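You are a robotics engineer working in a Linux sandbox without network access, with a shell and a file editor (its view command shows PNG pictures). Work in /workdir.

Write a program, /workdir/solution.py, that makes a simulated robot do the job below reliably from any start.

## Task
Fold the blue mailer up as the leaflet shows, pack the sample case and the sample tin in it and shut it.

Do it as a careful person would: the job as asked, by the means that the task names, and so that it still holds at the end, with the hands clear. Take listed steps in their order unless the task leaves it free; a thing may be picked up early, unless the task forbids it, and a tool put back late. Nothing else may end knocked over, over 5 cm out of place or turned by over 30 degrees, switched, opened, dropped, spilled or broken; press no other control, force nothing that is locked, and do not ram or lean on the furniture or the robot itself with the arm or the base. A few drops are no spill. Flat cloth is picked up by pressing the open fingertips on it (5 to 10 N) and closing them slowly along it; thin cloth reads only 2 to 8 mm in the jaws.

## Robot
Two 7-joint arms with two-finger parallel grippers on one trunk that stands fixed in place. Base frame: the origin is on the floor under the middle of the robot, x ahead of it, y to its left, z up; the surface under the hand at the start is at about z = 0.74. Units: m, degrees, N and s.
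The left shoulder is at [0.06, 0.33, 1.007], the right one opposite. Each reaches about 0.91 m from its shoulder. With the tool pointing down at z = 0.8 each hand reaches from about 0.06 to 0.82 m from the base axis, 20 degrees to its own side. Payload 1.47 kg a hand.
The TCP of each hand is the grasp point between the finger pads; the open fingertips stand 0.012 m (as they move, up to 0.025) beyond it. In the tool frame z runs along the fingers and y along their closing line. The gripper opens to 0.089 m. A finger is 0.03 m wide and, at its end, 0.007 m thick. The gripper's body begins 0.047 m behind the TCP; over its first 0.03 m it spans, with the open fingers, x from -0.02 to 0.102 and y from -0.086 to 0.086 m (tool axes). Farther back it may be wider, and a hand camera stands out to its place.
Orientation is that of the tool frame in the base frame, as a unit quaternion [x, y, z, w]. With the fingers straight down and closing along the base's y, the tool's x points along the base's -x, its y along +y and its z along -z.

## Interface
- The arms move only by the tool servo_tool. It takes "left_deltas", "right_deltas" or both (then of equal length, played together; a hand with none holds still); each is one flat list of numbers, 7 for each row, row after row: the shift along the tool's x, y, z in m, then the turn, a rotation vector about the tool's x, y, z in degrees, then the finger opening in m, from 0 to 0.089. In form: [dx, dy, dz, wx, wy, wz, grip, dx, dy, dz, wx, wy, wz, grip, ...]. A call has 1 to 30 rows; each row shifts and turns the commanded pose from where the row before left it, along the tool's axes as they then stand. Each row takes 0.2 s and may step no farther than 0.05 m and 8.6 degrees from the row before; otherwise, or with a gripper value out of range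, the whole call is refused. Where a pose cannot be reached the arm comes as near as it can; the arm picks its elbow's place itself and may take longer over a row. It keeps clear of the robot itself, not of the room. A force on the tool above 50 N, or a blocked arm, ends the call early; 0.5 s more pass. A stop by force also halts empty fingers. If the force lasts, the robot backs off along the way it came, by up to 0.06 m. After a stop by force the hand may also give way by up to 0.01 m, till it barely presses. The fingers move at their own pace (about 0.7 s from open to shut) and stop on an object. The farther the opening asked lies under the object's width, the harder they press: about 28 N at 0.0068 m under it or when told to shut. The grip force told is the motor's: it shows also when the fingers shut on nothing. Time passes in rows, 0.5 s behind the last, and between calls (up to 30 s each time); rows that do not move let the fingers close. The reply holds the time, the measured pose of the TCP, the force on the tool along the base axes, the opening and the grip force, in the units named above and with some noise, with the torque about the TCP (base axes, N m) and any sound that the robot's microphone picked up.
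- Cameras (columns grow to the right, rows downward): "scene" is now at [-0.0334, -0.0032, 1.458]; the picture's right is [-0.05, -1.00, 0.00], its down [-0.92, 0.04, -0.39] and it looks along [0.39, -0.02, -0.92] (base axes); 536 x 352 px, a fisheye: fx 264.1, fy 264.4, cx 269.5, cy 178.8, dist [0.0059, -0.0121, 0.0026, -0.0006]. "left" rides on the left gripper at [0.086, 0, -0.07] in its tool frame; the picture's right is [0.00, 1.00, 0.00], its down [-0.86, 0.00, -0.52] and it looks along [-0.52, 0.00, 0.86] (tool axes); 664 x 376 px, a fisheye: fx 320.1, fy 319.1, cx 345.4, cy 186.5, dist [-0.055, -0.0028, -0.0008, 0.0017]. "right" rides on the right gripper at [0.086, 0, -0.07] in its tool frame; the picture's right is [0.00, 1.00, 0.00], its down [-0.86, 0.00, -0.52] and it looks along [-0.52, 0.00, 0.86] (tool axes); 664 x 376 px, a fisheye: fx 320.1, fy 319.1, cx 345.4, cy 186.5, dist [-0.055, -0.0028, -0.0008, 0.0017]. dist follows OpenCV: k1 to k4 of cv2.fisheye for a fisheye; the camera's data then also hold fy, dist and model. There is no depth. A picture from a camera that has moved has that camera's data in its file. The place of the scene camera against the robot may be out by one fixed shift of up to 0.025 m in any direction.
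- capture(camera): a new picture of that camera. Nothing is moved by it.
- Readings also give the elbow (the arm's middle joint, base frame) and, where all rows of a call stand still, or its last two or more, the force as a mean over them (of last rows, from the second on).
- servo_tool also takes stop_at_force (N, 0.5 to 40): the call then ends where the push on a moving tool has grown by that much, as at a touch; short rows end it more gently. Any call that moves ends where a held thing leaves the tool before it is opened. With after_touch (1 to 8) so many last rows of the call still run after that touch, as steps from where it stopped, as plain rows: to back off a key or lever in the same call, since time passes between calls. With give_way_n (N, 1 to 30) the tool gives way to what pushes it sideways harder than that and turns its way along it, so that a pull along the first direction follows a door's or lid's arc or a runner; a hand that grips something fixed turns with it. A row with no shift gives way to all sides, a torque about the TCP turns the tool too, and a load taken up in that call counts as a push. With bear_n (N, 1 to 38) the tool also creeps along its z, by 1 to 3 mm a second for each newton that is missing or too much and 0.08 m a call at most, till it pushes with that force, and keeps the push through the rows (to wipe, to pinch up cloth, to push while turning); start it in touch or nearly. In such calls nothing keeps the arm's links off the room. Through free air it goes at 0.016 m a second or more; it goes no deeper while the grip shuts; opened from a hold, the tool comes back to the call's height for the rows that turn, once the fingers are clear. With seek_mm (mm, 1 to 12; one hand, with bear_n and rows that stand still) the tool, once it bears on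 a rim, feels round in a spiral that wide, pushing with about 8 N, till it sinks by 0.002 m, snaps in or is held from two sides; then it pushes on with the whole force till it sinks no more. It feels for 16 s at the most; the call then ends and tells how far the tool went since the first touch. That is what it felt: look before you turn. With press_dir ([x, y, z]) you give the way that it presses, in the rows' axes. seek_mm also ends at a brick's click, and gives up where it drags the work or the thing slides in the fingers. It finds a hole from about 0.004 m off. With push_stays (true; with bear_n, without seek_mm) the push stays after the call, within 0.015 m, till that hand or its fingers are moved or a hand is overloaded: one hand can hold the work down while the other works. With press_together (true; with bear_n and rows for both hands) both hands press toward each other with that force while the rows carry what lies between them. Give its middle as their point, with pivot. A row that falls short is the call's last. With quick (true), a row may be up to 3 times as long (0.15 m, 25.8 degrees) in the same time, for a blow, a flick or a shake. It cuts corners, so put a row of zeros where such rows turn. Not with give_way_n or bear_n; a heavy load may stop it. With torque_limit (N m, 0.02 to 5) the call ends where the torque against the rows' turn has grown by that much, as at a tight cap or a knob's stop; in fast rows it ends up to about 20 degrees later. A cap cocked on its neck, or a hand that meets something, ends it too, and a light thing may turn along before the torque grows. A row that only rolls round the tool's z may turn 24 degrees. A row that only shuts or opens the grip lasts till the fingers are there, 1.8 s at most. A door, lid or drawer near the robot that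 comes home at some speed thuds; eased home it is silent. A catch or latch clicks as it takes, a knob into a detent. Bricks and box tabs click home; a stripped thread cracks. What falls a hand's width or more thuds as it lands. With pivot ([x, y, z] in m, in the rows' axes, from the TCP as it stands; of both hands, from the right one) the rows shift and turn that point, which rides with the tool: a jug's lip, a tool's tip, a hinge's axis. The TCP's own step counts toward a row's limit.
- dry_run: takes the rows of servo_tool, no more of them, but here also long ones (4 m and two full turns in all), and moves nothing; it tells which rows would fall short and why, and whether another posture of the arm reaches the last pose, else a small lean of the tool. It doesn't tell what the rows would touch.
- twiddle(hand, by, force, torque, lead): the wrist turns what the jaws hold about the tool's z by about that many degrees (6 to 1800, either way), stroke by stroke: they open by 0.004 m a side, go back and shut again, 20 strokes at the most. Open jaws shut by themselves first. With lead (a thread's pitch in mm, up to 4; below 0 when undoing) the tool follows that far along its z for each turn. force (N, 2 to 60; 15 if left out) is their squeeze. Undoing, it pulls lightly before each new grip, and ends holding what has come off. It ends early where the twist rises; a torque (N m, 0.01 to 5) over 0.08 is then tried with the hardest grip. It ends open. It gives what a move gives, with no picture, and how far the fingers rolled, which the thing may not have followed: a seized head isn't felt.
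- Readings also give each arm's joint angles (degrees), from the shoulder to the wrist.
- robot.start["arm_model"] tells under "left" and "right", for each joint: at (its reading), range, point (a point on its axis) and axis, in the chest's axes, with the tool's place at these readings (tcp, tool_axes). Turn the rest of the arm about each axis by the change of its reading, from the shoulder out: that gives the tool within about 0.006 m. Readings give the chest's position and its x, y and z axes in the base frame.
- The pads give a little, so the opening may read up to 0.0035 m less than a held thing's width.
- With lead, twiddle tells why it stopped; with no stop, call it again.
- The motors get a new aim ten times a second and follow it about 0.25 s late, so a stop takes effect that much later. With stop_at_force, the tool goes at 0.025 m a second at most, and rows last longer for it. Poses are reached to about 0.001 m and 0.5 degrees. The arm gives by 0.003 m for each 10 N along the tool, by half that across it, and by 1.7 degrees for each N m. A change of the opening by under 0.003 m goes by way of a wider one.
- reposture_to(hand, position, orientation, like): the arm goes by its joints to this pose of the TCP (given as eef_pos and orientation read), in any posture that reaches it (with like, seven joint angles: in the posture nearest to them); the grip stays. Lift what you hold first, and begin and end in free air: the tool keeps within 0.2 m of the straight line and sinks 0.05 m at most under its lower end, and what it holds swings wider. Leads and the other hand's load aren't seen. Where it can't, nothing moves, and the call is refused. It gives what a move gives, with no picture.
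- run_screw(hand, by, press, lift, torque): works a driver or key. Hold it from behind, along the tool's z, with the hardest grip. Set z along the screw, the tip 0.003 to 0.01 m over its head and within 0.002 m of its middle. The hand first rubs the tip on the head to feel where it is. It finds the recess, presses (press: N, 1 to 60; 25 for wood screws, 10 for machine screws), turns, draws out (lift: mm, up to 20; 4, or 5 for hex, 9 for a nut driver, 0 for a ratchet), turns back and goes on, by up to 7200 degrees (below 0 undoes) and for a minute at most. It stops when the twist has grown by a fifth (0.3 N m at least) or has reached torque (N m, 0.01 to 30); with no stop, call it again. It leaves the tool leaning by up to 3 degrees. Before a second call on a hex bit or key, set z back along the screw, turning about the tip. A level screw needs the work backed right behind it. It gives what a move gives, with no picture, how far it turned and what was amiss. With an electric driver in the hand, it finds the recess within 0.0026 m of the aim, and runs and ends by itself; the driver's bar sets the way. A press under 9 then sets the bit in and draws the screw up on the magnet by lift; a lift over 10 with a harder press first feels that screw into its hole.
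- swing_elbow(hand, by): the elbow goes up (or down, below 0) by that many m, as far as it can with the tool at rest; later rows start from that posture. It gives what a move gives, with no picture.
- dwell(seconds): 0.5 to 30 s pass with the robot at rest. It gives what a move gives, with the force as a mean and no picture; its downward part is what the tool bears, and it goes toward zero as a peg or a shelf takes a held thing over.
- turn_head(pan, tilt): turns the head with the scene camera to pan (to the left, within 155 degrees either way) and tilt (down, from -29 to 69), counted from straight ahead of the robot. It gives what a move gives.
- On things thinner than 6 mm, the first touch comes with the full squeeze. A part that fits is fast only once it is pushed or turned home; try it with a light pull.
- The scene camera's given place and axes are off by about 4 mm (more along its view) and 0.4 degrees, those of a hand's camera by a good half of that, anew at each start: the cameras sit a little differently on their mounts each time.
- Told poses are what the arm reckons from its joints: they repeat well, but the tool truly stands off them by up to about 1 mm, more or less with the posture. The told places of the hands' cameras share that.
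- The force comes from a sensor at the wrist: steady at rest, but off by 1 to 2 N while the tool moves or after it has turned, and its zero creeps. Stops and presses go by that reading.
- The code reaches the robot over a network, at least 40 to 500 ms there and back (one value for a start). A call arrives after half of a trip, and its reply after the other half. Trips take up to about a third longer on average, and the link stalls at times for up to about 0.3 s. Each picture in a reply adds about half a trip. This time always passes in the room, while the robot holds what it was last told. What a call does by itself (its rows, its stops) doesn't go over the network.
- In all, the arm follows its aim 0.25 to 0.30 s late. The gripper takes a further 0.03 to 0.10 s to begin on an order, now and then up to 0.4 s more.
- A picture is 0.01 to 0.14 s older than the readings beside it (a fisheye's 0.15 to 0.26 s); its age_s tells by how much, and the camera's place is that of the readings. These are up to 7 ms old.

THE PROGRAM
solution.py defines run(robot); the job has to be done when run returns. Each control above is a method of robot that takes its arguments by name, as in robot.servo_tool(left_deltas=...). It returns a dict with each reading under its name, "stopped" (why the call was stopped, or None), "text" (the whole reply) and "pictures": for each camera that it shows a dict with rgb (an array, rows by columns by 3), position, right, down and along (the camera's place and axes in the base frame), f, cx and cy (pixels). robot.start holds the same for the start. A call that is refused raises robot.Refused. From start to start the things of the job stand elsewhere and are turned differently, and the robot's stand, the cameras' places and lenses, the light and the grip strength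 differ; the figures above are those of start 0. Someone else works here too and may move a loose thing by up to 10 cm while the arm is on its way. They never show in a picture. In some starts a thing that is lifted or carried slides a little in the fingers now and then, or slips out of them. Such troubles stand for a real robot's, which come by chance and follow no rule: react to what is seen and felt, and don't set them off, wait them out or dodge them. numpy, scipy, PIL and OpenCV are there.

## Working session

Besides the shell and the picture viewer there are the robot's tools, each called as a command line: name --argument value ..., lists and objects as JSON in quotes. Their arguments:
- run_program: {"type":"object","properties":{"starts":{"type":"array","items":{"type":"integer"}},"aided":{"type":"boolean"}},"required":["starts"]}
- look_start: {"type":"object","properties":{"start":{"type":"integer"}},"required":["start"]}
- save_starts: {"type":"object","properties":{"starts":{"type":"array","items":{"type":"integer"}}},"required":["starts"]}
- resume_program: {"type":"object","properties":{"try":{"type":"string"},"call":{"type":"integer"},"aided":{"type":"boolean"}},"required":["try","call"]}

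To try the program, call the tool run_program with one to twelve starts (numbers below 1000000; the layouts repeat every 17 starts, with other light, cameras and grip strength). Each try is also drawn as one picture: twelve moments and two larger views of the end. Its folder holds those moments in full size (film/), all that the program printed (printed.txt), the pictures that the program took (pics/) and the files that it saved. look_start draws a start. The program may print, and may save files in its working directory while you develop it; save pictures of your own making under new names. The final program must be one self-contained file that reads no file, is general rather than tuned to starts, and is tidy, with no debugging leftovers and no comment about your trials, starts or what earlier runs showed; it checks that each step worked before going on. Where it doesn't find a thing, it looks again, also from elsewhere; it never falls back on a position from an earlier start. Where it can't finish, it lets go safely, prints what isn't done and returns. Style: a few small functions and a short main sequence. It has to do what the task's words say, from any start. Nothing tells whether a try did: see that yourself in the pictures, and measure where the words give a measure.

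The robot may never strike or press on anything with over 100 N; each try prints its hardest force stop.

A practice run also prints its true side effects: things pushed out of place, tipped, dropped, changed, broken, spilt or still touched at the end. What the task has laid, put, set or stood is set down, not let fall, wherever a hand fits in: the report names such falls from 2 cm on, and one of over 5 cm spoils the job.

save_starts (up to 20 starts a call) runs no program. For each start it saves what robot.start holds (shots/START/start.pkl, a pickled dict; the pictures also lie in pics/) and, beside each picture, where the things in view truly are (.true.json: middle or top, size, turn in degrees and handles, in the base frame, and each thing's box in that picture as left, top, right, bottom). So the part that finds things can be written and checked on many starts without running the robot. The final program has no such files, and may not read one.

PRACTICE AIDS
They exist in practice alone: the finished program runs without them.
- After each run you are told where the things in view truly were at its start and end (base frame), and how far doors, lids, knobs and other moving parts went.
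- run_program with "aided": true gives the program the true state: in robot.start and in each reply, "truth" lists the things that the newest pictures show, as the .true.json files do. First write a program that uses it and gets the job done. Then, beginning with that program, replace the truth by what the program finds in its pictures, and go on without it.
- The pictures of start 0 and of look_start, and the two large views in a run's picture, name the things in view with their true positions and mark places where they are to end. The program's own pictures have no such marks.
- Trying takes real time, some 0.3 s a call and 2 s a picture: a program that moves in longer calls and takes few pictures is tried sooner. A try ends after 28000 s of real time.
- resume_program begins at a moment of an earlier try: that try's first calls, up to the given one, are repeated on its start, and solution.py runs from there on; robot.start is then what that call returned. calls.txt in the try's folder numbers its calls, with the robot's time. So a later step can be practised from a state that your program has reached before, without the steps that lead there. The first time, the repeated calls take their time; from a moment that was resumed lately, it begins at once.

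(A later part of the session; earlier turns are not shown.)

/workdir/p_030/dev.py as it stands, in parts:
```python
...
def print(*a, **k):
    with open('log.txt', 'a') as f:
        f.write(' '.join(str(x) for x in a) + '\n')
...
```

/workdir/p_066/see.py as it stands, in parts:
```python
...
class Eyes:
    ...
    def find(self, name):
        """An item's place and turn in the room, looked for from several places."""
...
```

```bash
cd /workdir; cat solution.py | sed -n 820,1199p
```

```text
# Pairs of places on the blank's outline for the two hands: u, v and the way out.
GRIPS = [((154.5, 60.5, 37), (-154.5, -60.5, -143)), ((154.5, -60.5, -37), (-154.5, 60.5, 143)),
         ((94, 222, 45), (-154.5, -60.5, -135)), ((-94, 222, 135), (154.5, -60.5, -45)),
         ((35, 284.5, 90), (35, -123.5, -90)), ((150.5, 179, 0), (-150.5, 179, 180))]
END_GRIP = ((239, 0, 0), (-239, 0, 180))


def grip_suits(grip, place, eyes, skew):
    """Whether both fingers are on the table, in reach and about side by side."""
    left, right = sorted(tuple(place[:2] + turn(UP, place[2])[:2, :2] @ end[:2]) for end in grip)
    return abs(heading(np.subtract(right, left))) < skew and all(
        v > eyes.table_edge + 20 and np.hypot(sign * u - SHOULDER[0], v - SHOULDER[1]) < 700
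        for sign, (u, v) in ((-1, left), (1, right)))


def plan_slide(start, goal, eyes):
    """The grip and the place that bring the blank's turn nearest to the goal's in one go."""
    for skew in (32, 50):
        for part in np.linspace(1, 0.05, 39):
            end = np.array([*goal[:2], start[2] + part * wrap(goal[2] - start[2])])
            if part < 1:
                end[:2] = [0, min(eyes.table_edge + 175, eyes.leaflet - 265)] - 52 * toward(end[2] + 90)[:2]
            for grip in GRIPS:
                if all(grip_suits(grip, place, eyes, skew) for place in np.linspace(start, end, 7)):
                    return grip, end
    raise Failed("the blank lies where the hands can't take it")


def slide(arms, eyes, grip, goal):
    """Take the blank between the shut fingers of both hands and slide it over the table."""
    start = arms.place
    change = np.r_[goal[:2] - start[:2], wrap(goal[2] - start[2])]
    ends = dict(zip(HANDS, sorted(grip, key=lambda end: toward(-start[2])[:2] @ end[:2])))

    def pose(hand, part, gap, z):
        u, v, outward = ends[hand]
        camera = np.sign(toward(start[2] + change[2] / 2) @ [-0.4 * SIGN[hand], 1, 0]) * toward(part * change[2])
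        tip = turn(UP, part * change[2]) @ ([u, v, z] + gap * toward(outward))
        return own(hand, tip + turn(UP, -start[2]) @ [*part * change[:2], 0], upright(camera), 0)

    def move(*way, step=40):
        arms.go_each({h: [pose(h, *w) for w in way] for h in HANDS}, step)

    move((0, 16, 100), (0, 16, 10))
    eyes.confirm()
    move(*[(0, 16, z) for z in np.linspace(3, -1.5, 5)], (0, -3, -1.5), step=4)
    move(*[(part, -3, -1.5) for part in np.linspace(0, 1, 25)])
    move((1, 6, -1.5), (1, 6, 8), step=5)


# ---------------------------------------------------------------- handling the samples

def in_the_way(points, tip, axes, opening):
    """How many of these points the gripper would meet on its way down to a pose."""
    x, y, z = ((points - tip) @ axes).T
    parts = ((0, -18, 18, opening / 2 + 14), (40, -18, 18, opening / 2 + 30),
             (46 + tip_length(opening), -25, 25, 90), (72, -62, 115, 57))
    return sum(np.sum((-z > begins) & (back < x) & (x < front) & (abs(y) < side))
               for begins, back, front, side in parts)


def item_grip(hand, name, place, card):
    """A pose for grasping an item that keeps clear of the card, and the item's width between the jaws.

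    Far out the hand leans. There, and close to the mailer, it may have to take the case by its ends.
    """
    middle = np.array([SIGN[hand] * place[0], place[1], 4])
    away, along = heading(middle - SHOULDER), 90 + SIGN[hand] * (place[2] - 90)
    tilt = np.clip((np.linalg.norm((middle - SHOULDER)[:2]) - 660) / 3, 0, 45)
    options = []
    for twist in range(0, 360, 90 if name == "case" else 30):
        camera, width = (along + twist, 70 if twist % 180 else 45) if name == "case" else (away + twist, 52)
        pose = middle + 13 * sind(tilt) * UP, lean(-toward(camera), tilt, toward(camera)), min(width + 28, WIDE)
        roll = abs(wrap(camera - away))
        if roll < 150:
            cost = 300 * in_the_way(card, *own(hand, *pose)) + roll + 150 * (width > 60 and not tilt)
            options.append((cost, pose, width))
    return min(options, key=lambda option: option[0])[1:]


def pick_up(arms, eyes, name, place):
    """Grasp an item, looking again from just above it. Returns the hand that holds it."""
    hand, card = HANDS[int(place[0] > 0)], card_points(arms.place, eyes.angles.values())
    with arms.frame(ROOM):
        for over in (130, 45, 45):
            (tip, axes, opening), width = item_grip(hand, name, place, card)
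            arms.go(hand, (tip + over * UP, axes, opening), tip + 32 * UP)
            seen = eyes.spot(name, eyes.capture(hand), place, 1, 320)
            if seen is None:
                raise Blocked(f"the sample {name} has moved")
            moved, place = np.linalg.norm((seen - place)[:2]), seen
            if moved < 6:
                break
        tip[:2] = SIGN[hand] * place[0], place[1]
        arms.go(hand, tip + 20 * UP, tip, step=5, stop_at_force=10)
        if arms.tip(hand)[2] > tip[2] + 6:
            raise Blocked(f"a finger came down on the sample {name}")
        set_jaws(arms, hand, width - 10)
        if abs(arms.opening(hand) - width + 1) > 4:
            set_jaws(arms, hand, opening)
            raise Blocked(f"the sample {name} is not square in the jaws")
    return hand


def set_jaws(arms, hand, opening):
    arms.go(hand, *[(*arms.pose(hand)[:2], opening)] * 6)


def set_down(arms, hand):
    """Lower the held item till it stands, and let go."""
    if not arms.holds_item(hand):
        raise Blocked("the sample slipped out of the fingers")
    u, v, z = arms.pose(hand)[0]
    if not arms.go(hand, [u, v, min(20, z)], step=5, stop_at_force=6):
        arms.go(hand, [u, v, -2], step=2, stop_at_force=4)
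    if arms.tip(hand)[2] > 45:
        raise Blocked("the sample came down on something")
    set_jaws(arms, hand, arms.pose(hand)[2] + 17)
    arms.go(hand, arms.pose(hand)[0] + 90 * UP, step=15)


def put_aside(arms, eyes, hand):
    """Set the held item down near the table's end. From over the mailer it leaves in front of the wing."""
    u, _, z = arms.pose(hand)[0]
    if u < 200 and z > 30:
        arms.go(hand, [u, -15, 90], [200, -15, 90], step=12, carrying=True)
    with arms.frame(ROOM):
        tip = arms.pose(hand)[0]
        tip[2] = tip[2] + 16 if tip[2] < 30 else 90
        aside = [eyes.far_side[hand], np.clip(tip[1], eyes.table_edge + 120, 620), tip[2]]
        arms.go(hand, tip, aside, step=12, carrying=True)
        set_down(arms, hand)


def put_in_box(arms, eyes, hand, u, v, camera):
    """Carry the held item low to the mailer, over the side wall in front of the wing, and set it down inside."""
    (tip, _, opening), u = arms.pose(hand), SIGN[hand] * u
    arms.go(hand, tip + 16 * UP, ([230, -15, 20], upright(toward(camera - 20)), opening), step=15, carrying=True)
    eyes.confirm()
    over_box = ([u + 8, -15, 86], upright(toward(camera)), opening)
    arms.go(hand, [200, -15, 30], [165, -15, 86], over_box, [u, v, 80], [u, v, 48], step=22, carrying=True)
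    set_down(arms, hand)


# ---------------------------------------------------------------- the steps
# Each step makes one attempt, looks, and returns whether it worked. Later attempts bend a crease further.

# How far behind the table's edge the middle of the base lies when the front wall juts out.
OVERHANGING = 85
# Where each sample goes in the box (u, v), and the heading of the hand that sets it there.
PACKING = {"case": (31, 0, -90), "tin": (-36, 2, -135)}


def find_mailer(arms, eyes, attempt):
    with arms.frame(ROOM):
        with suppress(OutOfReach):
            arms.go_both([420, 440, 300])
        for hand in HANDS:
            arms.elbow_up(hand, [420, 400, 230], upright(V))
    eyes.survey()
    eyes.look()
    return True


def clear_away(arms, eyes, attempt, name):
    """Move a sample out to the side, if it lies where the hands need room."""
    def clear(place):
        return abs(place[0]) > eyes.far_side[HANDS[int(place[0] > 0)]] - 30 and place[1] < 660
    place = eyes.find(name)
    if clear(place):
        return True
    put_aside(arms, eyes, pick_up(arms, eyes, name, place))
    return clear(eyes.find(name))


def lay_at_edge(arms, eyes, attempt):
    """Slide the blank square, its lid away and its front wall jutting out over the table's edge."""
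    goal = np.array([0, eyes.table_edge + OVERHANGING, 0])
    for _ in range(8):
        if np.all(abs(np.r_[arms.place[:2] - goal[:2], wrap(arms.place[2])]) < [30, 7, 3]):
            return True
        grip, place = plan_slide(arms.place, goal, eyes)
        slide(arms, eyes, grip, place)
        arms.work_at(place)
        eyes.look()
    return False


def loosen_wings(arms, eyes, attempt):
    lift_wings(arms)
    eyes.look({"left wing": 15, "right wing": 15})
    return eyes.angles["right wing"] > 9


def keep_square(arms, eyes, v):
    """Slide the half-folded blank by its ends till it lies square at `v`. Returns whether it does."""
    def there():
        return np.all(abs(np.r_[arms.place[:2] - [0, v], wrap(arms.place[2])]) < [35, 12, 4])
    if not there():
        slide(arms, eyes, END_GRIP, np.array([0, v, 0]))
        arms.work_at((0, v, 0))
        eyes.look()
    return there()


def fold_back_wall(arms, eyes, attempt):
    keep_square(arms, eyes, eyes.table_edge + OVERHANGING)
    pin_base(arms, "left", 0, -28, 18, 50)
    eyes.confirm()
    if eyes.angles["back"] < 42:
        raise_back_wall(arms)
    crease_back_wall(arms, 157 + 2 * attempt)
    eyes.look({"back": 90, "lid": -35, "left back ear": -33, "right back ear": -33})
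    return eyes.angles["back"] > 85


def fold_front_wall(arms, eyes, attempt):
    if not keep_square(arms, eyes, eyes.table_edge + OVERHANGING):
        return False
    pin_base(arms, "left", 45, 27, 8, 50)
    eyes.confirm()
    crease_front_wall(arms, 153 + 3 * attempt)
    eyes.look({"front": 92, "left front ear": -33, "right front ear": -33})
    return eyes.angles["front"] > 85


def slide_from_edge(arms, eyes, attempt):
    return keep_square(arms, eyes, max(min(530, eyes.leaflet - 230), eyes.table_edge + OVERHANGING))


def fold_ear(arms, eyes, attempt, hand, wall):
    pin_base(arms, OTHER[hand], 55)
    eyes.confirm()
    fold_flap_in(arms, hand, np.array([90, 54 if wall == "back" else -54, 24]), 32, 159 + 4 * attempt, 6)
    eyes.look({f"{hand} {wall} ear": 90, wall: 90})
    return eyes.angles[f"{hand} {wall} ear"] > 75 and eyes.angles[wall] > 86 - 2 * attempt


def raise_side(arms, eyes, attempt, hand):
    pin_base(arms, OTHER[hand], 55)
    eyes.confirm()
    lift_side(arms, hand)
    eyes.look({hand + " outer": 40, hand + " inner": 20})
    return eyes.angles[hand + " outer"] > 25


def lock_side(arms, eyes, attempt, hand):
    """Roll a side wall over the ears till its two tabs click into their slots."""
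    if eyes.angles[OTHER[hand] + " outer"] > 80:
        pin_side(arms, OTHER[hand], 90, 0, 6)
    else:
        pin_base(arms, OTHER[hand], 63)
    eyes.confirm()
    clicks = arms.clicks
    if roll_side(arms, hand):
        for v in (10, -20, 30):
            seat_tabs(arms, hand, v)
            if arms.clicks >= clicks + 2:
                break
    bend = 90 if arms.clicks > clicks else 55
    expected = {"outer": bend, "top": bend, "inner": bend, "front ear": 90, "back ear": 90}
    eyes.look({f"{hand} {part}": angle for part, angle in expected.items()})
    return arms.clicks > clicks and eyes.angles[hand + " outer"] > 80


def fold_wing(arms, eyes, attempt, hand):
    pin_base(arms, OTHER[hand], 20, -18, 8)
    eyes.confirm()
    stand_lid_up(arms, hand, eyes.angles["lid"])
    fold_flap_in(arms, hand, np.array([82.2, 54, 102]), 35, 169 + 3 * attempt, 10)
    eyes.look({hand + " wing": 95, "lid": -5})
    return eyes.angles[hand + " wing"] > 88


def fold_tuck(arms, eyes, attempt):
    pin_side(arms, "left", 90, -36, 8)
    eyes.confirm()
    if eyes.angles["lid"] < -22:
        stand_lid_up(arms, "right", eyes.angles["lid"])
    crease_tuck(arms, "right")
    eyes.look({"tuck": 58, "lid": -35})
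    return eyes.angles["tuck"] > 30 and eyes.angles["lid"] < -15


def pack(arms, eyes, attempt, name):
    """Put a sample in the box. One that is held awkwardly is first set down where it can be taken anew."""
    def inside(place):
        return np.all(abs(turn(UP, -arms.place[2])[:2, :2] @ (place - arms.place)[:2]) < [70, 40])
    place = eyes.find(name)
    if inside(place):
        return True
    hand = pick_up(arms, eyes, name, place)
    tip, axes, opening = arms.pose(hand)
    if opening < 50 and abs(axes[2, 0]) < sind(3) and tip[0] > 220:
        put_in_box(arms, eyes, hand, *PACKING[name])
    else:
        put_aside(arms, eyes, hand)
    eyes.look()
    return inside(eyes.find(name))


def half_shut(arms, eyes, attempt):
    pin_side(arms, "left", 104, 0, 23)
    eyes.confirm()
    lower_lid(arms, "right")
    eyes.look({"lid": 38, "tuck": 60})
    return eyes.angles["lid"] > 28


def tuck_in(arms, eyes, attempt):
    if eyes.angles["lid"] < 70:
        pin_side(arms, "left", 104, 0, 23)
        eyes.confirm()
        tuck_lid_in(arms, "right", eyes.angles["lid"])
        eyes.look({"lid": 90, "tuck": 90})
    return eyes.angles["lid"] >= 70


def shut(arms, eyes, attempt):
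    level = press_lid_home(arms, "right")
    eyes.look({"lid": 92})
    return level and eyes.angles["lid"] > 80


SIDES = ("right", "left")
STEPS = [("find the mailer", find_mailer),
         *[(f"move the {name} out of the way", partial(clear_away, name=name)) for name in PACKING],
         ("lay the blank square", lay_at_edge),
         ("lift the lid's wings", loosen_wings),
         ("fold up the back wall", fold_back_wall),
         ("fold up the front wall", fold_front_wall),
         ("slide the mailer back from the table's edge", slide_from_edge),
         *[(f"fold in the {h} {w} ear", partial(fold_ear, hand=h, wall=w)) for h in SIDES for w in ("front", "back")],
         *[(f"raise the {h} side wall", partial(raise_side, hand=h)) for h in HANDS],
         *[(f"lock the {h} side wall", partial(lock_side, hand=h)) for h in SIDES],
         *[(f"fold in the {h} wing", partial(fold_wing, hand=h)) for h in HANDS],
         ("fold the tuck flap", fold_tuck),
         *[(f"pack the {name}", partial(pack, name=name)) for name in PACKING],
         ("lower the lid", half_shut),
         ("tuck the flap in", tuck_in),
         ("press the lid shut", shut)]


def see_through(step, arms, eyes):
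    """Repeat a step till it has worked."""
    why = "it did not come out right"
    for attempt in (0, 1, 2, 2, 2):
        try:
            if step(arms, eyes, attempt):
                return
        except Blocked as trouble:
            why = trouble
            empty_hands(arms, eyes)
            eyes.look()
    raise Failed(why)


def empty_hands(arms, eyes):
    """Set down a sample, and let go of card."""
    for hand in HANDS:
        with suppress(Blocked):
            if arms.holds_item(hand):
                put_aside(arms, eyes, hand)
            elif 1.5 < arms.opening(hand) < 25:
                set_jaws(arms, hand, 35)


def run(robot):
    arms = Arms(robot)
    eyes = Eyes(arms)
    for index, (what, step) in enumerate(STEPS):
        try:
            see_through(step, arms, eyes)
        except (Failed, robot.Refused) as why:
            with suppress(Failed, robot.Refused):
                empty_hands(arms, eyes)
                stand_back(arms)
            print(f"Could not {what}: {why}. Not done: {'; '.join(what for what, _ in STEPS[index:])}.")
            return
    print("The mailer is folded, packed and shut.")
```

```bash
cd /workdir; cat > sheet_final.py <<'EOF'
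import glob,os,re
from PIL import Image, ImageDraw
dirs=sorted(glob.glob('runs/066_start*'))
tiles=[];ends=[]
for d in dirs:
    pics=sorted(glob.glob(d+'/pics/*.png'), key=lambda p:int(os.path.basename(p).split('_')[0]))
    names=[os.path.basename(p) for p in pics]
    # last pair (left,right) not followed at once by scene = the last find() after packing
    idx=None
    for i in range(len(names)-2):
        n=[int(x.split('_')[0]) for x in names[i:i+3]]
        if 'left' in names[i] and 'right' in names[i+1] and not ('scene' in names[i+2] and n[2]==n[1]+1):
            idx=i
    print(d,names[idx],names[idx+1],names[-1])
    im=Image.open(pics[idx+1]).convert('RGB').crop((140,0,560,300))
    ImageDraw.Draw(im).text((4,4),d[-4:]+' '+names[idx+1],fill=(255,0,0))
    tiles.append(im)
    im=Image.open(pics[-2]).convert('RGB').crop((140,0,560,300))
    ImageDraw.Draw(im).text((4,4),d[-4:]+' '+names[-2],fill=(255,0,0))
    ends.append(im)
for nm,t in (('packed',tiles),('ends',ends)):
    S=Image.new('RGB',(420*4,300*3))
    for i,im in enumerate(t): S.paste(im,(420*(i%4),300*(i//4)))
    S.save(f'/tmp/final_{nm}.png')
EOF
python3 sheet_final.py
for s in 1013 1024; do echo == $s; grep -n -i -E "force|stop" runs/066_start$s/calls.txt | grep -v "as was asked" | cut -c1-260 | head -20; done; head -5 runs/066_start1013/calls.txt | cut -c1-300
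```

```text
runs/066_start1012 558_left.png 559_right.png 612_scene.png
runs/066_start1013 553_left.png 554_right.png 606_scene.png
runs/066_start1014 548_left.png 549_right.png 599_scene.png
runs/066_start1015 533_left.png 534_right.png 585_scene.png
runs/066_start1016 569_left.png 570_right.png 621_scene.png
runs/066_start1017 561_left.png 562_right.png 617_scene.png
runs/066_start1020 532_left.png 533_right.png 583_scene.png
runs/066_start1023 612_left.png 613_right.png 666_scene.png
runs/066_start1024 559_left.png 560_right.png 611_scene.png
runs/066_start1025 527_left.png 528_right.png 582_scene.png
runs/066_start1027 566_left.png 567_right.png 619_scene.png
runs/066_start1028 535_left.png 536_right.png 591_scene.png
== 1013
== 1024
1 6.8 s servo_tool
2 12.3 s servo_tool
3 17.0 s reposture_to
4 21.7 s reposture_to
5 23.2 s turn_head
```

View /tmp/final_packed.png

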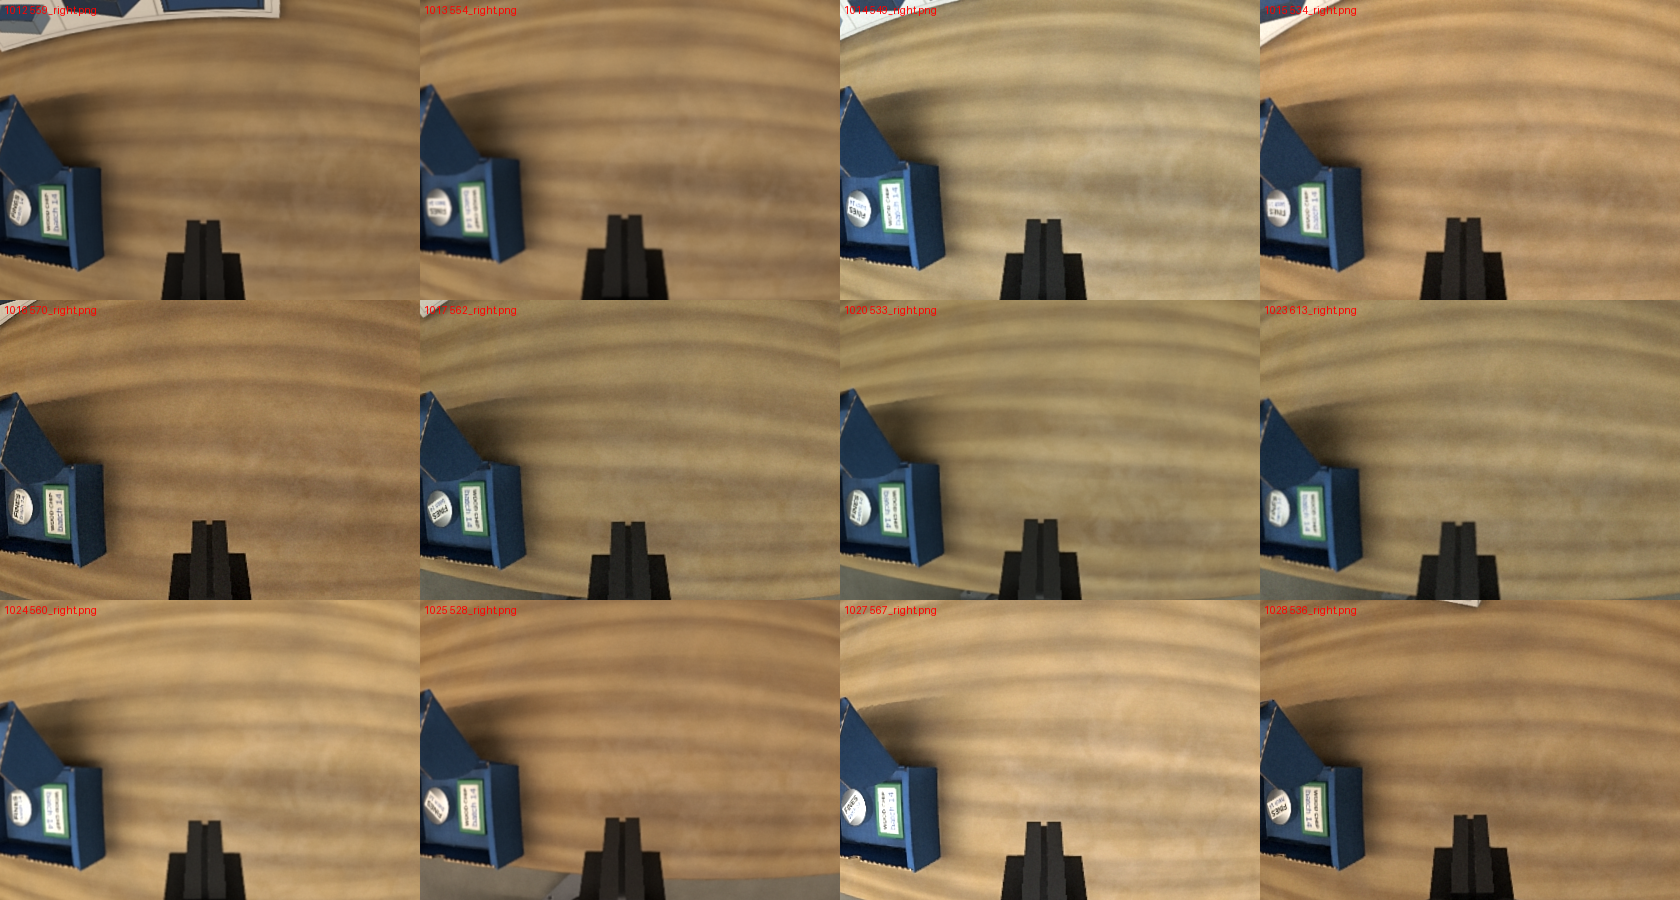

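View /tmp/final_ends.png

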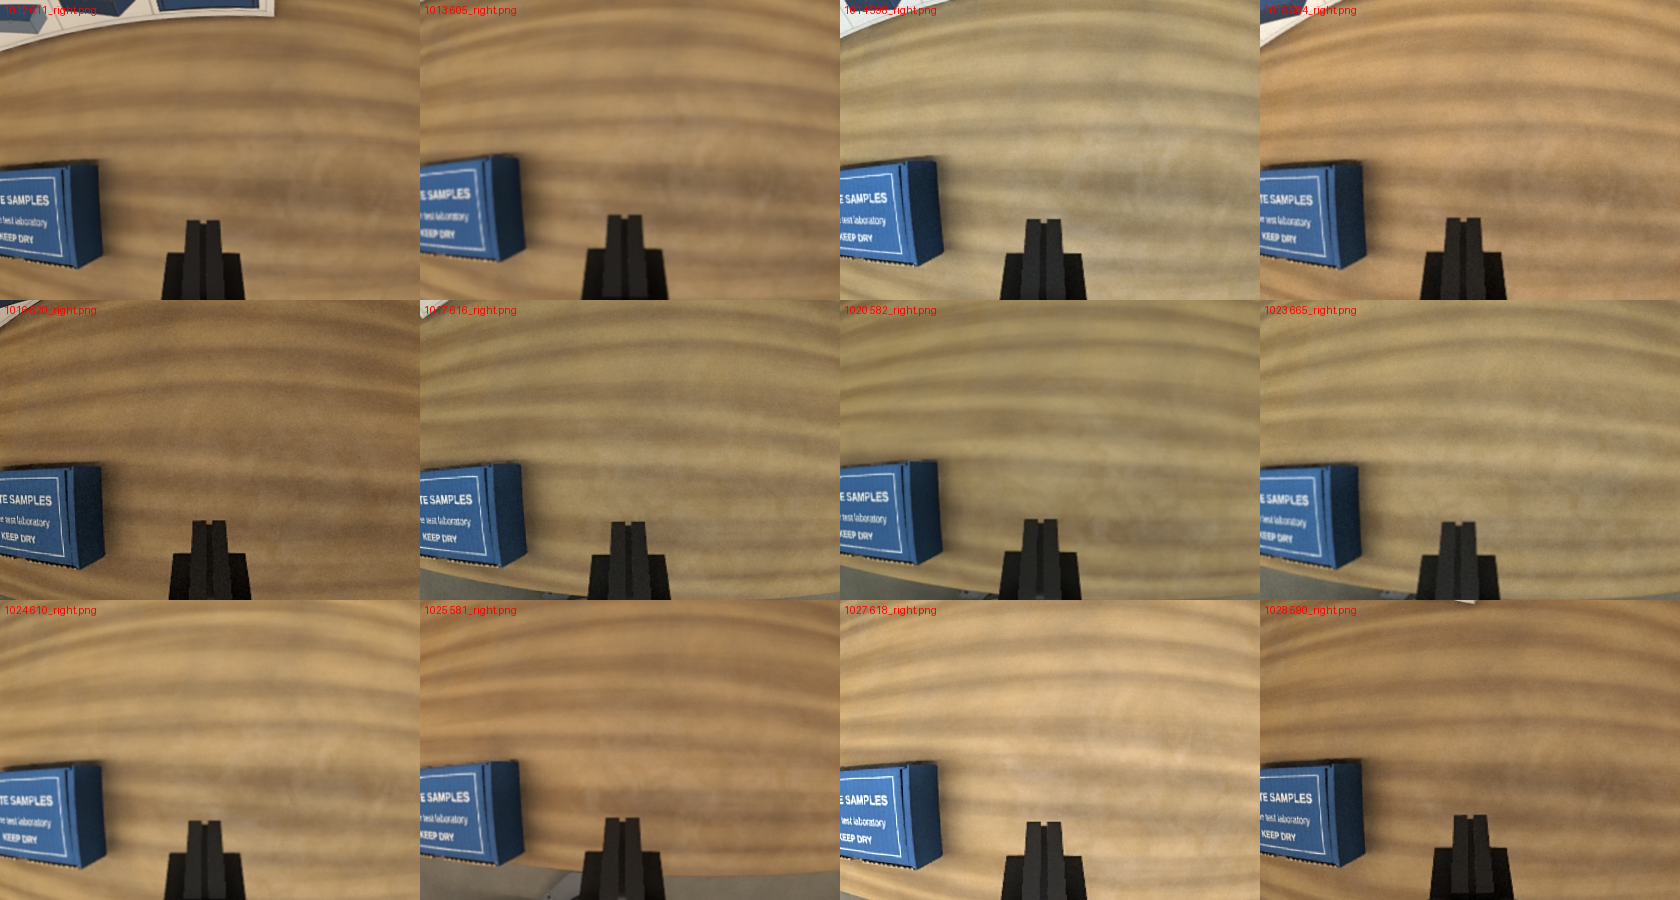

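```bash
cd /workdir; cat > seq_final.py <<'EOF'
import glob,os,json
for d in sorted(glob.glob('runs/066_start*')):
    pics=sorted(glob.glob(d+'/pics/*.png'), key=lambda p:int(os.path.basename(p).split('_')[0]))
    groups=[]
    for p in pics:
        n,c=os.path.basename(p)[:-4].split('_');n=int(n)
        if groups and n-groups[-1][-1][0]<=1: groups[-1].append((n,c))
        else: groups.append([(n,c)])
    code={'lrs':'L','lr':'F','s':'.','l':'l','r':'r'}
    print(d[-4:],''.join(code.get(''.join(c[0] for _,c in g),'?') for g in groups))
    if d[-4:] in('1023','1013','1024'):
        print('    ',' '.join(f"{g[0][0]}{code.get(''.join(c[0] for _,c in g),'?')}" for g in groups))
EOF
python3 seq_final.py; for s in 1013 1024 1023; do awk '{$1="";$2="";$3="";print}' runs/066_start$s/calls.txt | sort | uniq -c; done
```

```text
1012 ?.FlrLFrFFlLFlF.L.L.LL.L.L.L.L.L.L.L.L.L.L.L.L.L.LFr.LFFl.LF.L.LL
1013 ?.FFLFFlF.L.L.L.LL.L.L.L.L.L.L.L.L.L.L.L.L.L.LFr.LFFl.LF.L.LL
     0? 10. 16F 23F 29L 34F 40F 45l 61F 66. 74L 79. 89L 94. 103L 108. 116L 126L 138. 159L 174. 188L 193. 202L 217. 228L 241. 252L 264. 275L 287. 298L 311. 325L 338. 352L 366. 390L 401. 424L 438. 450L 464. 476L 487. 496L 501F 505r 510. 520L 525F 529F 533l 538. 548L 553F 563. 570L 581. 590L 604L
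1014 ?.FFLFrFFlLFlF.LL.L.L.L.L.L.L.L.L.L.L.L.L.L.LFr.LFFl.LF.L.LL
1015 ?.FFLFrFFlF.LL.L.L.L.L.L.L.L.L.L.L.L.L.L.LFr.LFFl.LF.L.LL
1016 ?.FFLFrFFlF.L.L.L.LL.L.L.L.L.L.L.L.L.L.L.L.L.L.LFr.LFFl.LF.L.LL
1017 ?.FFLFrFFlF.L.L.L.LL.L.L.L.L.L.L.L.L.L.L.L.L.L.LFr.LFFl.LF.L.LL
1020 ?.FFLFrFFlF.LL.L.L.L.L.L.L.L.L.L.L.L.L.L.LFr.LFFl.LF.L.LL
1023 ?.FFLFrFFlF.L.L.L.LL.L.L.L.L.L.L.L.L.L.L.L.L.L.LFr.LFrLFFr.LFFl.LF.L.LL
     0? 8. 14F 19F 24L 29F 34r 49F 55F 60l 76F 81. 90L 95. 102L 107. 117L 122. 129L 139L 151. 173L 187. 202L 207. 213L 225. 236L 248. 259L 273. 284L 296. 308L 322. 336L 351. 365L 379. 403L 414. 436L 449. 462L 476. 488L 499. 508L 513F 517r 523. 529L 534F 538r 550L 555F 559F 563r 568. 579L 584F 588F 592l 597. 607L 612F 623. 630L 641. 650L 664L
1024 ?.FFLFrLFFlF.L.L.LL.L.L.L.L.L.L.L.L.L.L.L.L.L.LFr.LFFl.LF.L.LL
     0? 10. 16F 22F 27L 32F 37r 48L 53F 58F 62l 77F 81. 91L 96. 105L 110. 118L 128L 142. 164L 178. 193L 198. 207L 223. 234L 247. 258L 271. 282L 295. 306L 318. 332L 346. 360L 373. 396L 407. 429L 443. 456L 469. 481L 491. 500L 505F 509r 515. 526L 531F 535F 539l 544. 554L 559F 569. 576L 587. 595L 609L
1025 ?.FFLFrFFlF.LL.L.L.L.L.L.L.L.L.L.L.L.L.LFr.LFFl.LF.L.LL
1027 ?.FFLFrFFlF.L.L.LL.L.L.L.L.L.L.L.L.L.L.L.L.L.LFrrr.LFFl.LF.L.LL
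1028 ?.FFLFrFFlF.LL.L.L.L.L.L.L.L.L.L.L.L.L.L.LFr.LFFl.LF.L.LL
    119    capture
     85    dwell
     19    reposture_to
    341    servo_tool
      1    turn_head
    121    capture
     86    dwell
     19    reposture_to
    346    servo_tool
      1    turn_head
    137    capture
     96    dwell
     21    reposture_to
    371    servo_tool
      1    turn_head
```

```bash
cd /workdir; ls runs/066_start1012/pics/*.png | xargs -n1 basename | sort -n | sed -n 12,30p | tr '\n' ' '; echo; ls runs/066_start1027/pics/*.png | xargs -n1 basename | sort -n | tail -36 | head -12 | tr '\n' ' '; echo; cat > sheet2.py <<'EOF'
import glob,os
from PIL import Image, ImageDraw
def pics(s,a,b,cams):
    ps=sorted(glob.glob(f'runs/066_start{s}/pics/*.png'), key=lambda p:int(os.path.basename(p).split('_')[0]))
    return [p for p in ps if a<=int(os.path.basename(p).split('_')[0])<=b and any(c in os.path.basename(p) for c in cams)]
rows=[pics(1023,513,540,['right'])[:2]+pics(1023,523,523,['scene'])+pics(1023,529,531,['right']),
      pics(1024,32,50,['right'])+pics(1024,48,51,['scene']),
      pics(1012,55,85,['left'])[:4],
      pics(1027,500,530,['right'])[-5:][:4]]
S=Image.new('RGB',(440*4,250*4))
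for j,r in enumerate(rows):
    for i,p in enumerate(r[:4]):
        im=Image.open(p).convert('RGB').resize((440,250))
        ImageDraw.Draw(im).text((4,4),p[14:18]+' '+os.path.basename(p),fill=(255,0,0))
        S.paste(im,(440*i,250*j))
S.save('/tmp/final_repeats.png')
EOF
python3 sheet2.py
```

```text
034_left.png 035_right.png 039_right.png 054_left.png 055_right.png 059_left.png 060_right.png 064_left.png 067_left.png 068_right.png 069_scene.png 072_left.png 073_right.png 077_left.png 092_left.png 093_right.png 097_scene.png 107_left.png 108_right.png 
483_scene.png 492_scene.png 501_left.png 502_right.png 503_scene.png 506_left.png 507_right.png 510_right.png 513_right.png 516_right.png 522_scene.png 533_left.png 
```

View /tmp/final_repeats.png

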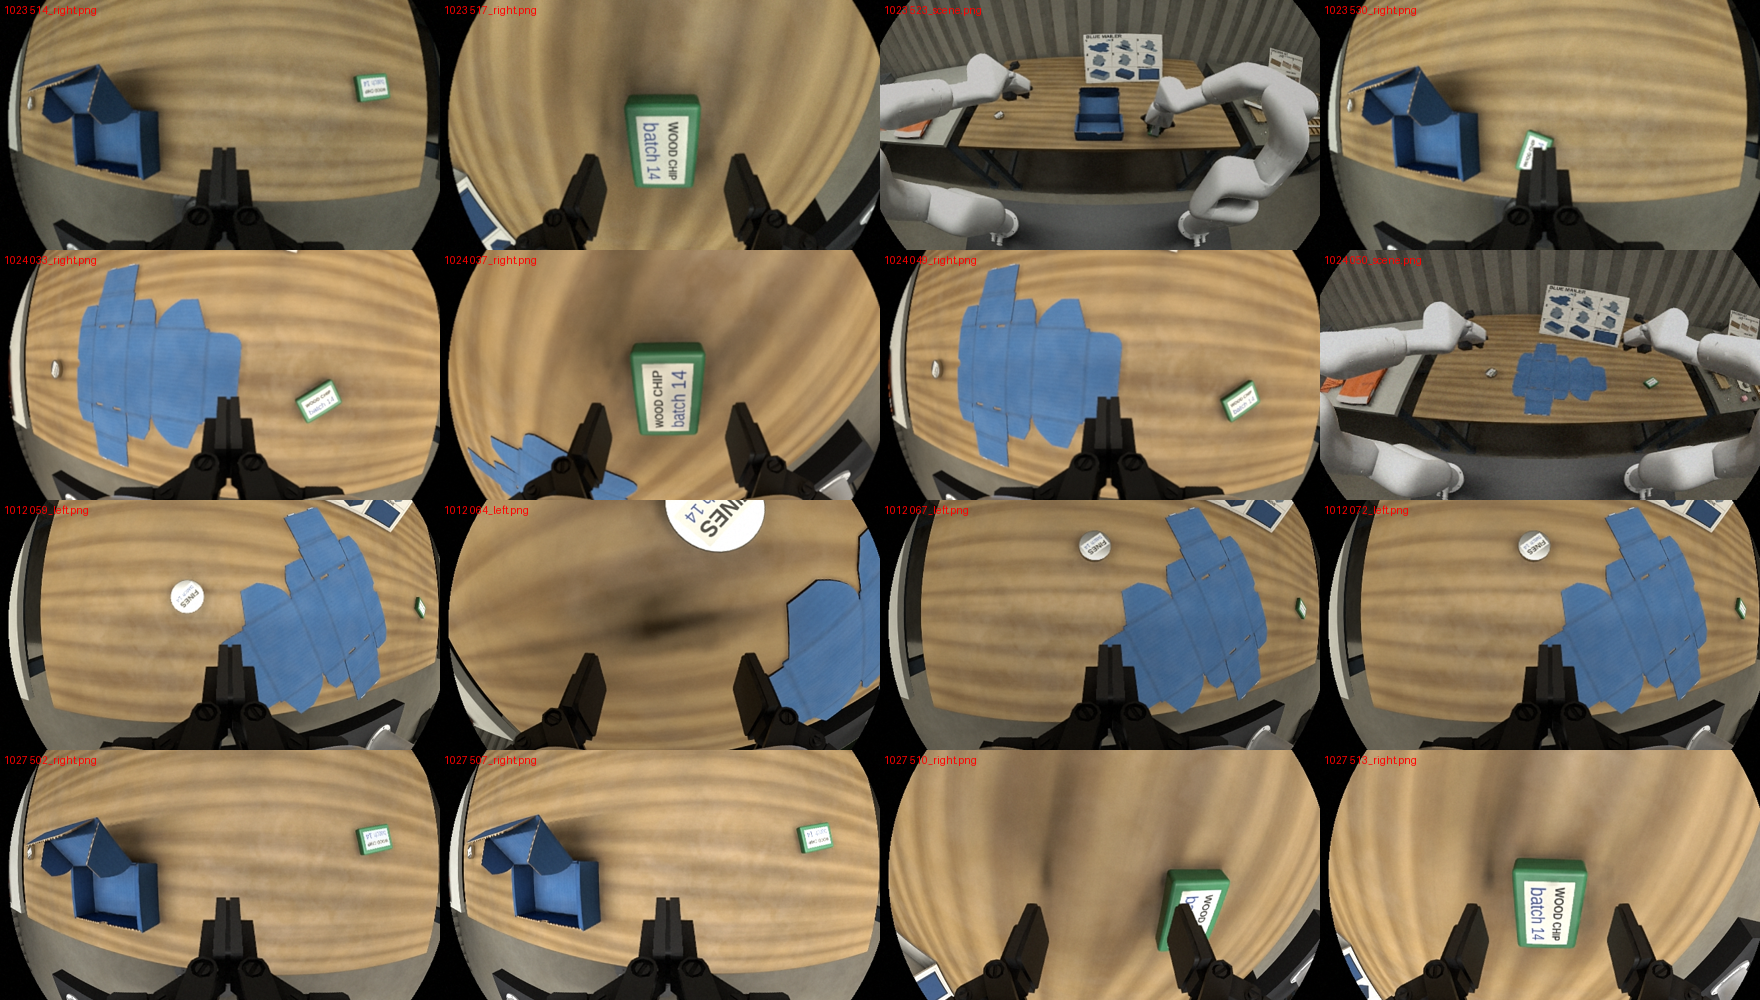

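```bash
cd /workdir; sed -n 30,56p runs/066_start1024/calls.txt | tr '\n' ';'; echo; echo; sed -n 28,56p runs/066_start1025/calls.txt | tr '\n' ';'; echo; echo; sed -n 478,500p runs/066_start1023/calls.txt | tr '\n' ';'; echo; md5sum solution.py runs/066_start10*/solution.py | awk '{print $1}' | sort | uniq -c; grep -n -E "open\(|truth|pickle|imwrite|\.save|print\(" solution.py; python3 -c "import ast;ast.parse(open('solution.py').read());print('parses')"
```

```text
30 53.5 s capture;31 56.1 s servo_tool;32 58.0 s servo_tool;33 60.5 s servo_tool;34 61.2 s servo_tool;35 62.5 s servo_tool;36 63.5 s dwell;37 67.1 s servo_tool;38 68.2 s dwell;39 68.3 s capture;40 68.4 s capture;41 68.5 s capture;42 70.9 s servo_tool;43 72.0 s dwell;44 72.1 s capture;45 72.2 s capture;46 77.0 s servo_tool;47 78.1 s dwell;48 78.2 s capture;49 78.3 s capture;50 80.7 s servo_tool;51 81.7 s dwell;52 81.8 s capture;53 83.8 s servo_tool;54 85.8 s servo_tool;55 91.0 s servo_tool;56 91.8 s servo_tool;

28 44.5 s capture;29 47.1 s servo_tool;30 49.0 s servo_tool;31 52.8 s servo_tool;32 53.6 s servo_tool;33 56.5 s servo_tool;34 57.5 s dwell;35 59.3 s servo_tool;36 61.1 s servo_tool;37 63.5 s servo_tool;38 64.6 s dwell;39 64.7 s capture;40 64.7 s capture;41 69.4 s servo_tool;42 70.4 s dwell;43 70.5 s capture;44 70.6 s capture;45 73.5 s servo_tool;46 74.6 s dwell;47 74.7 s capture;48 76.7 s servo_tool;49 78.7 s servo_tool;50 82.8 s servo_tool;51 83.6 s servo_tool;52 86.4 s servo_tool;53 87.4 s dwell;54 89.2 s servo_tool;55 91.0 s servo_tool;56 93.6 s servo_tool;

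478 988.9 s servo_tool;479 990.9 s servo_tool;480 997.6 s servo_tool;481 999.9 s servo_tool;482 1001.0 s dwell;483 1001.1 s capture;484 1003.4 s servo_tool;485 1004.5 s dwell;486 1010.8 s servo_tool;487 1013.2 s reposture_to;488 1014.3 s dwell;489 1014.4 s capture;490 1014.6 s capture;491 1014.8 s capture;492 1016.5 s servo_tool;493 1017.6 s dwell;494 1017.8 s capture;495 1017.9 s capture;496 1023.9 s servo_tool;497 1025.0 s dwell;498 1025.1 s capture;499 1027.7 s servo_tool;500 1029.8 s servo_tool;
     13 b2943235eb2a310e69d07680e64f3892
1197:            print(f"Could not {what}: {why}. Not done: {'; '.join(what for what, _ in STEPS[index:])}.")
1199:    print("The mailer is folded, packed and shut.")
parses
```

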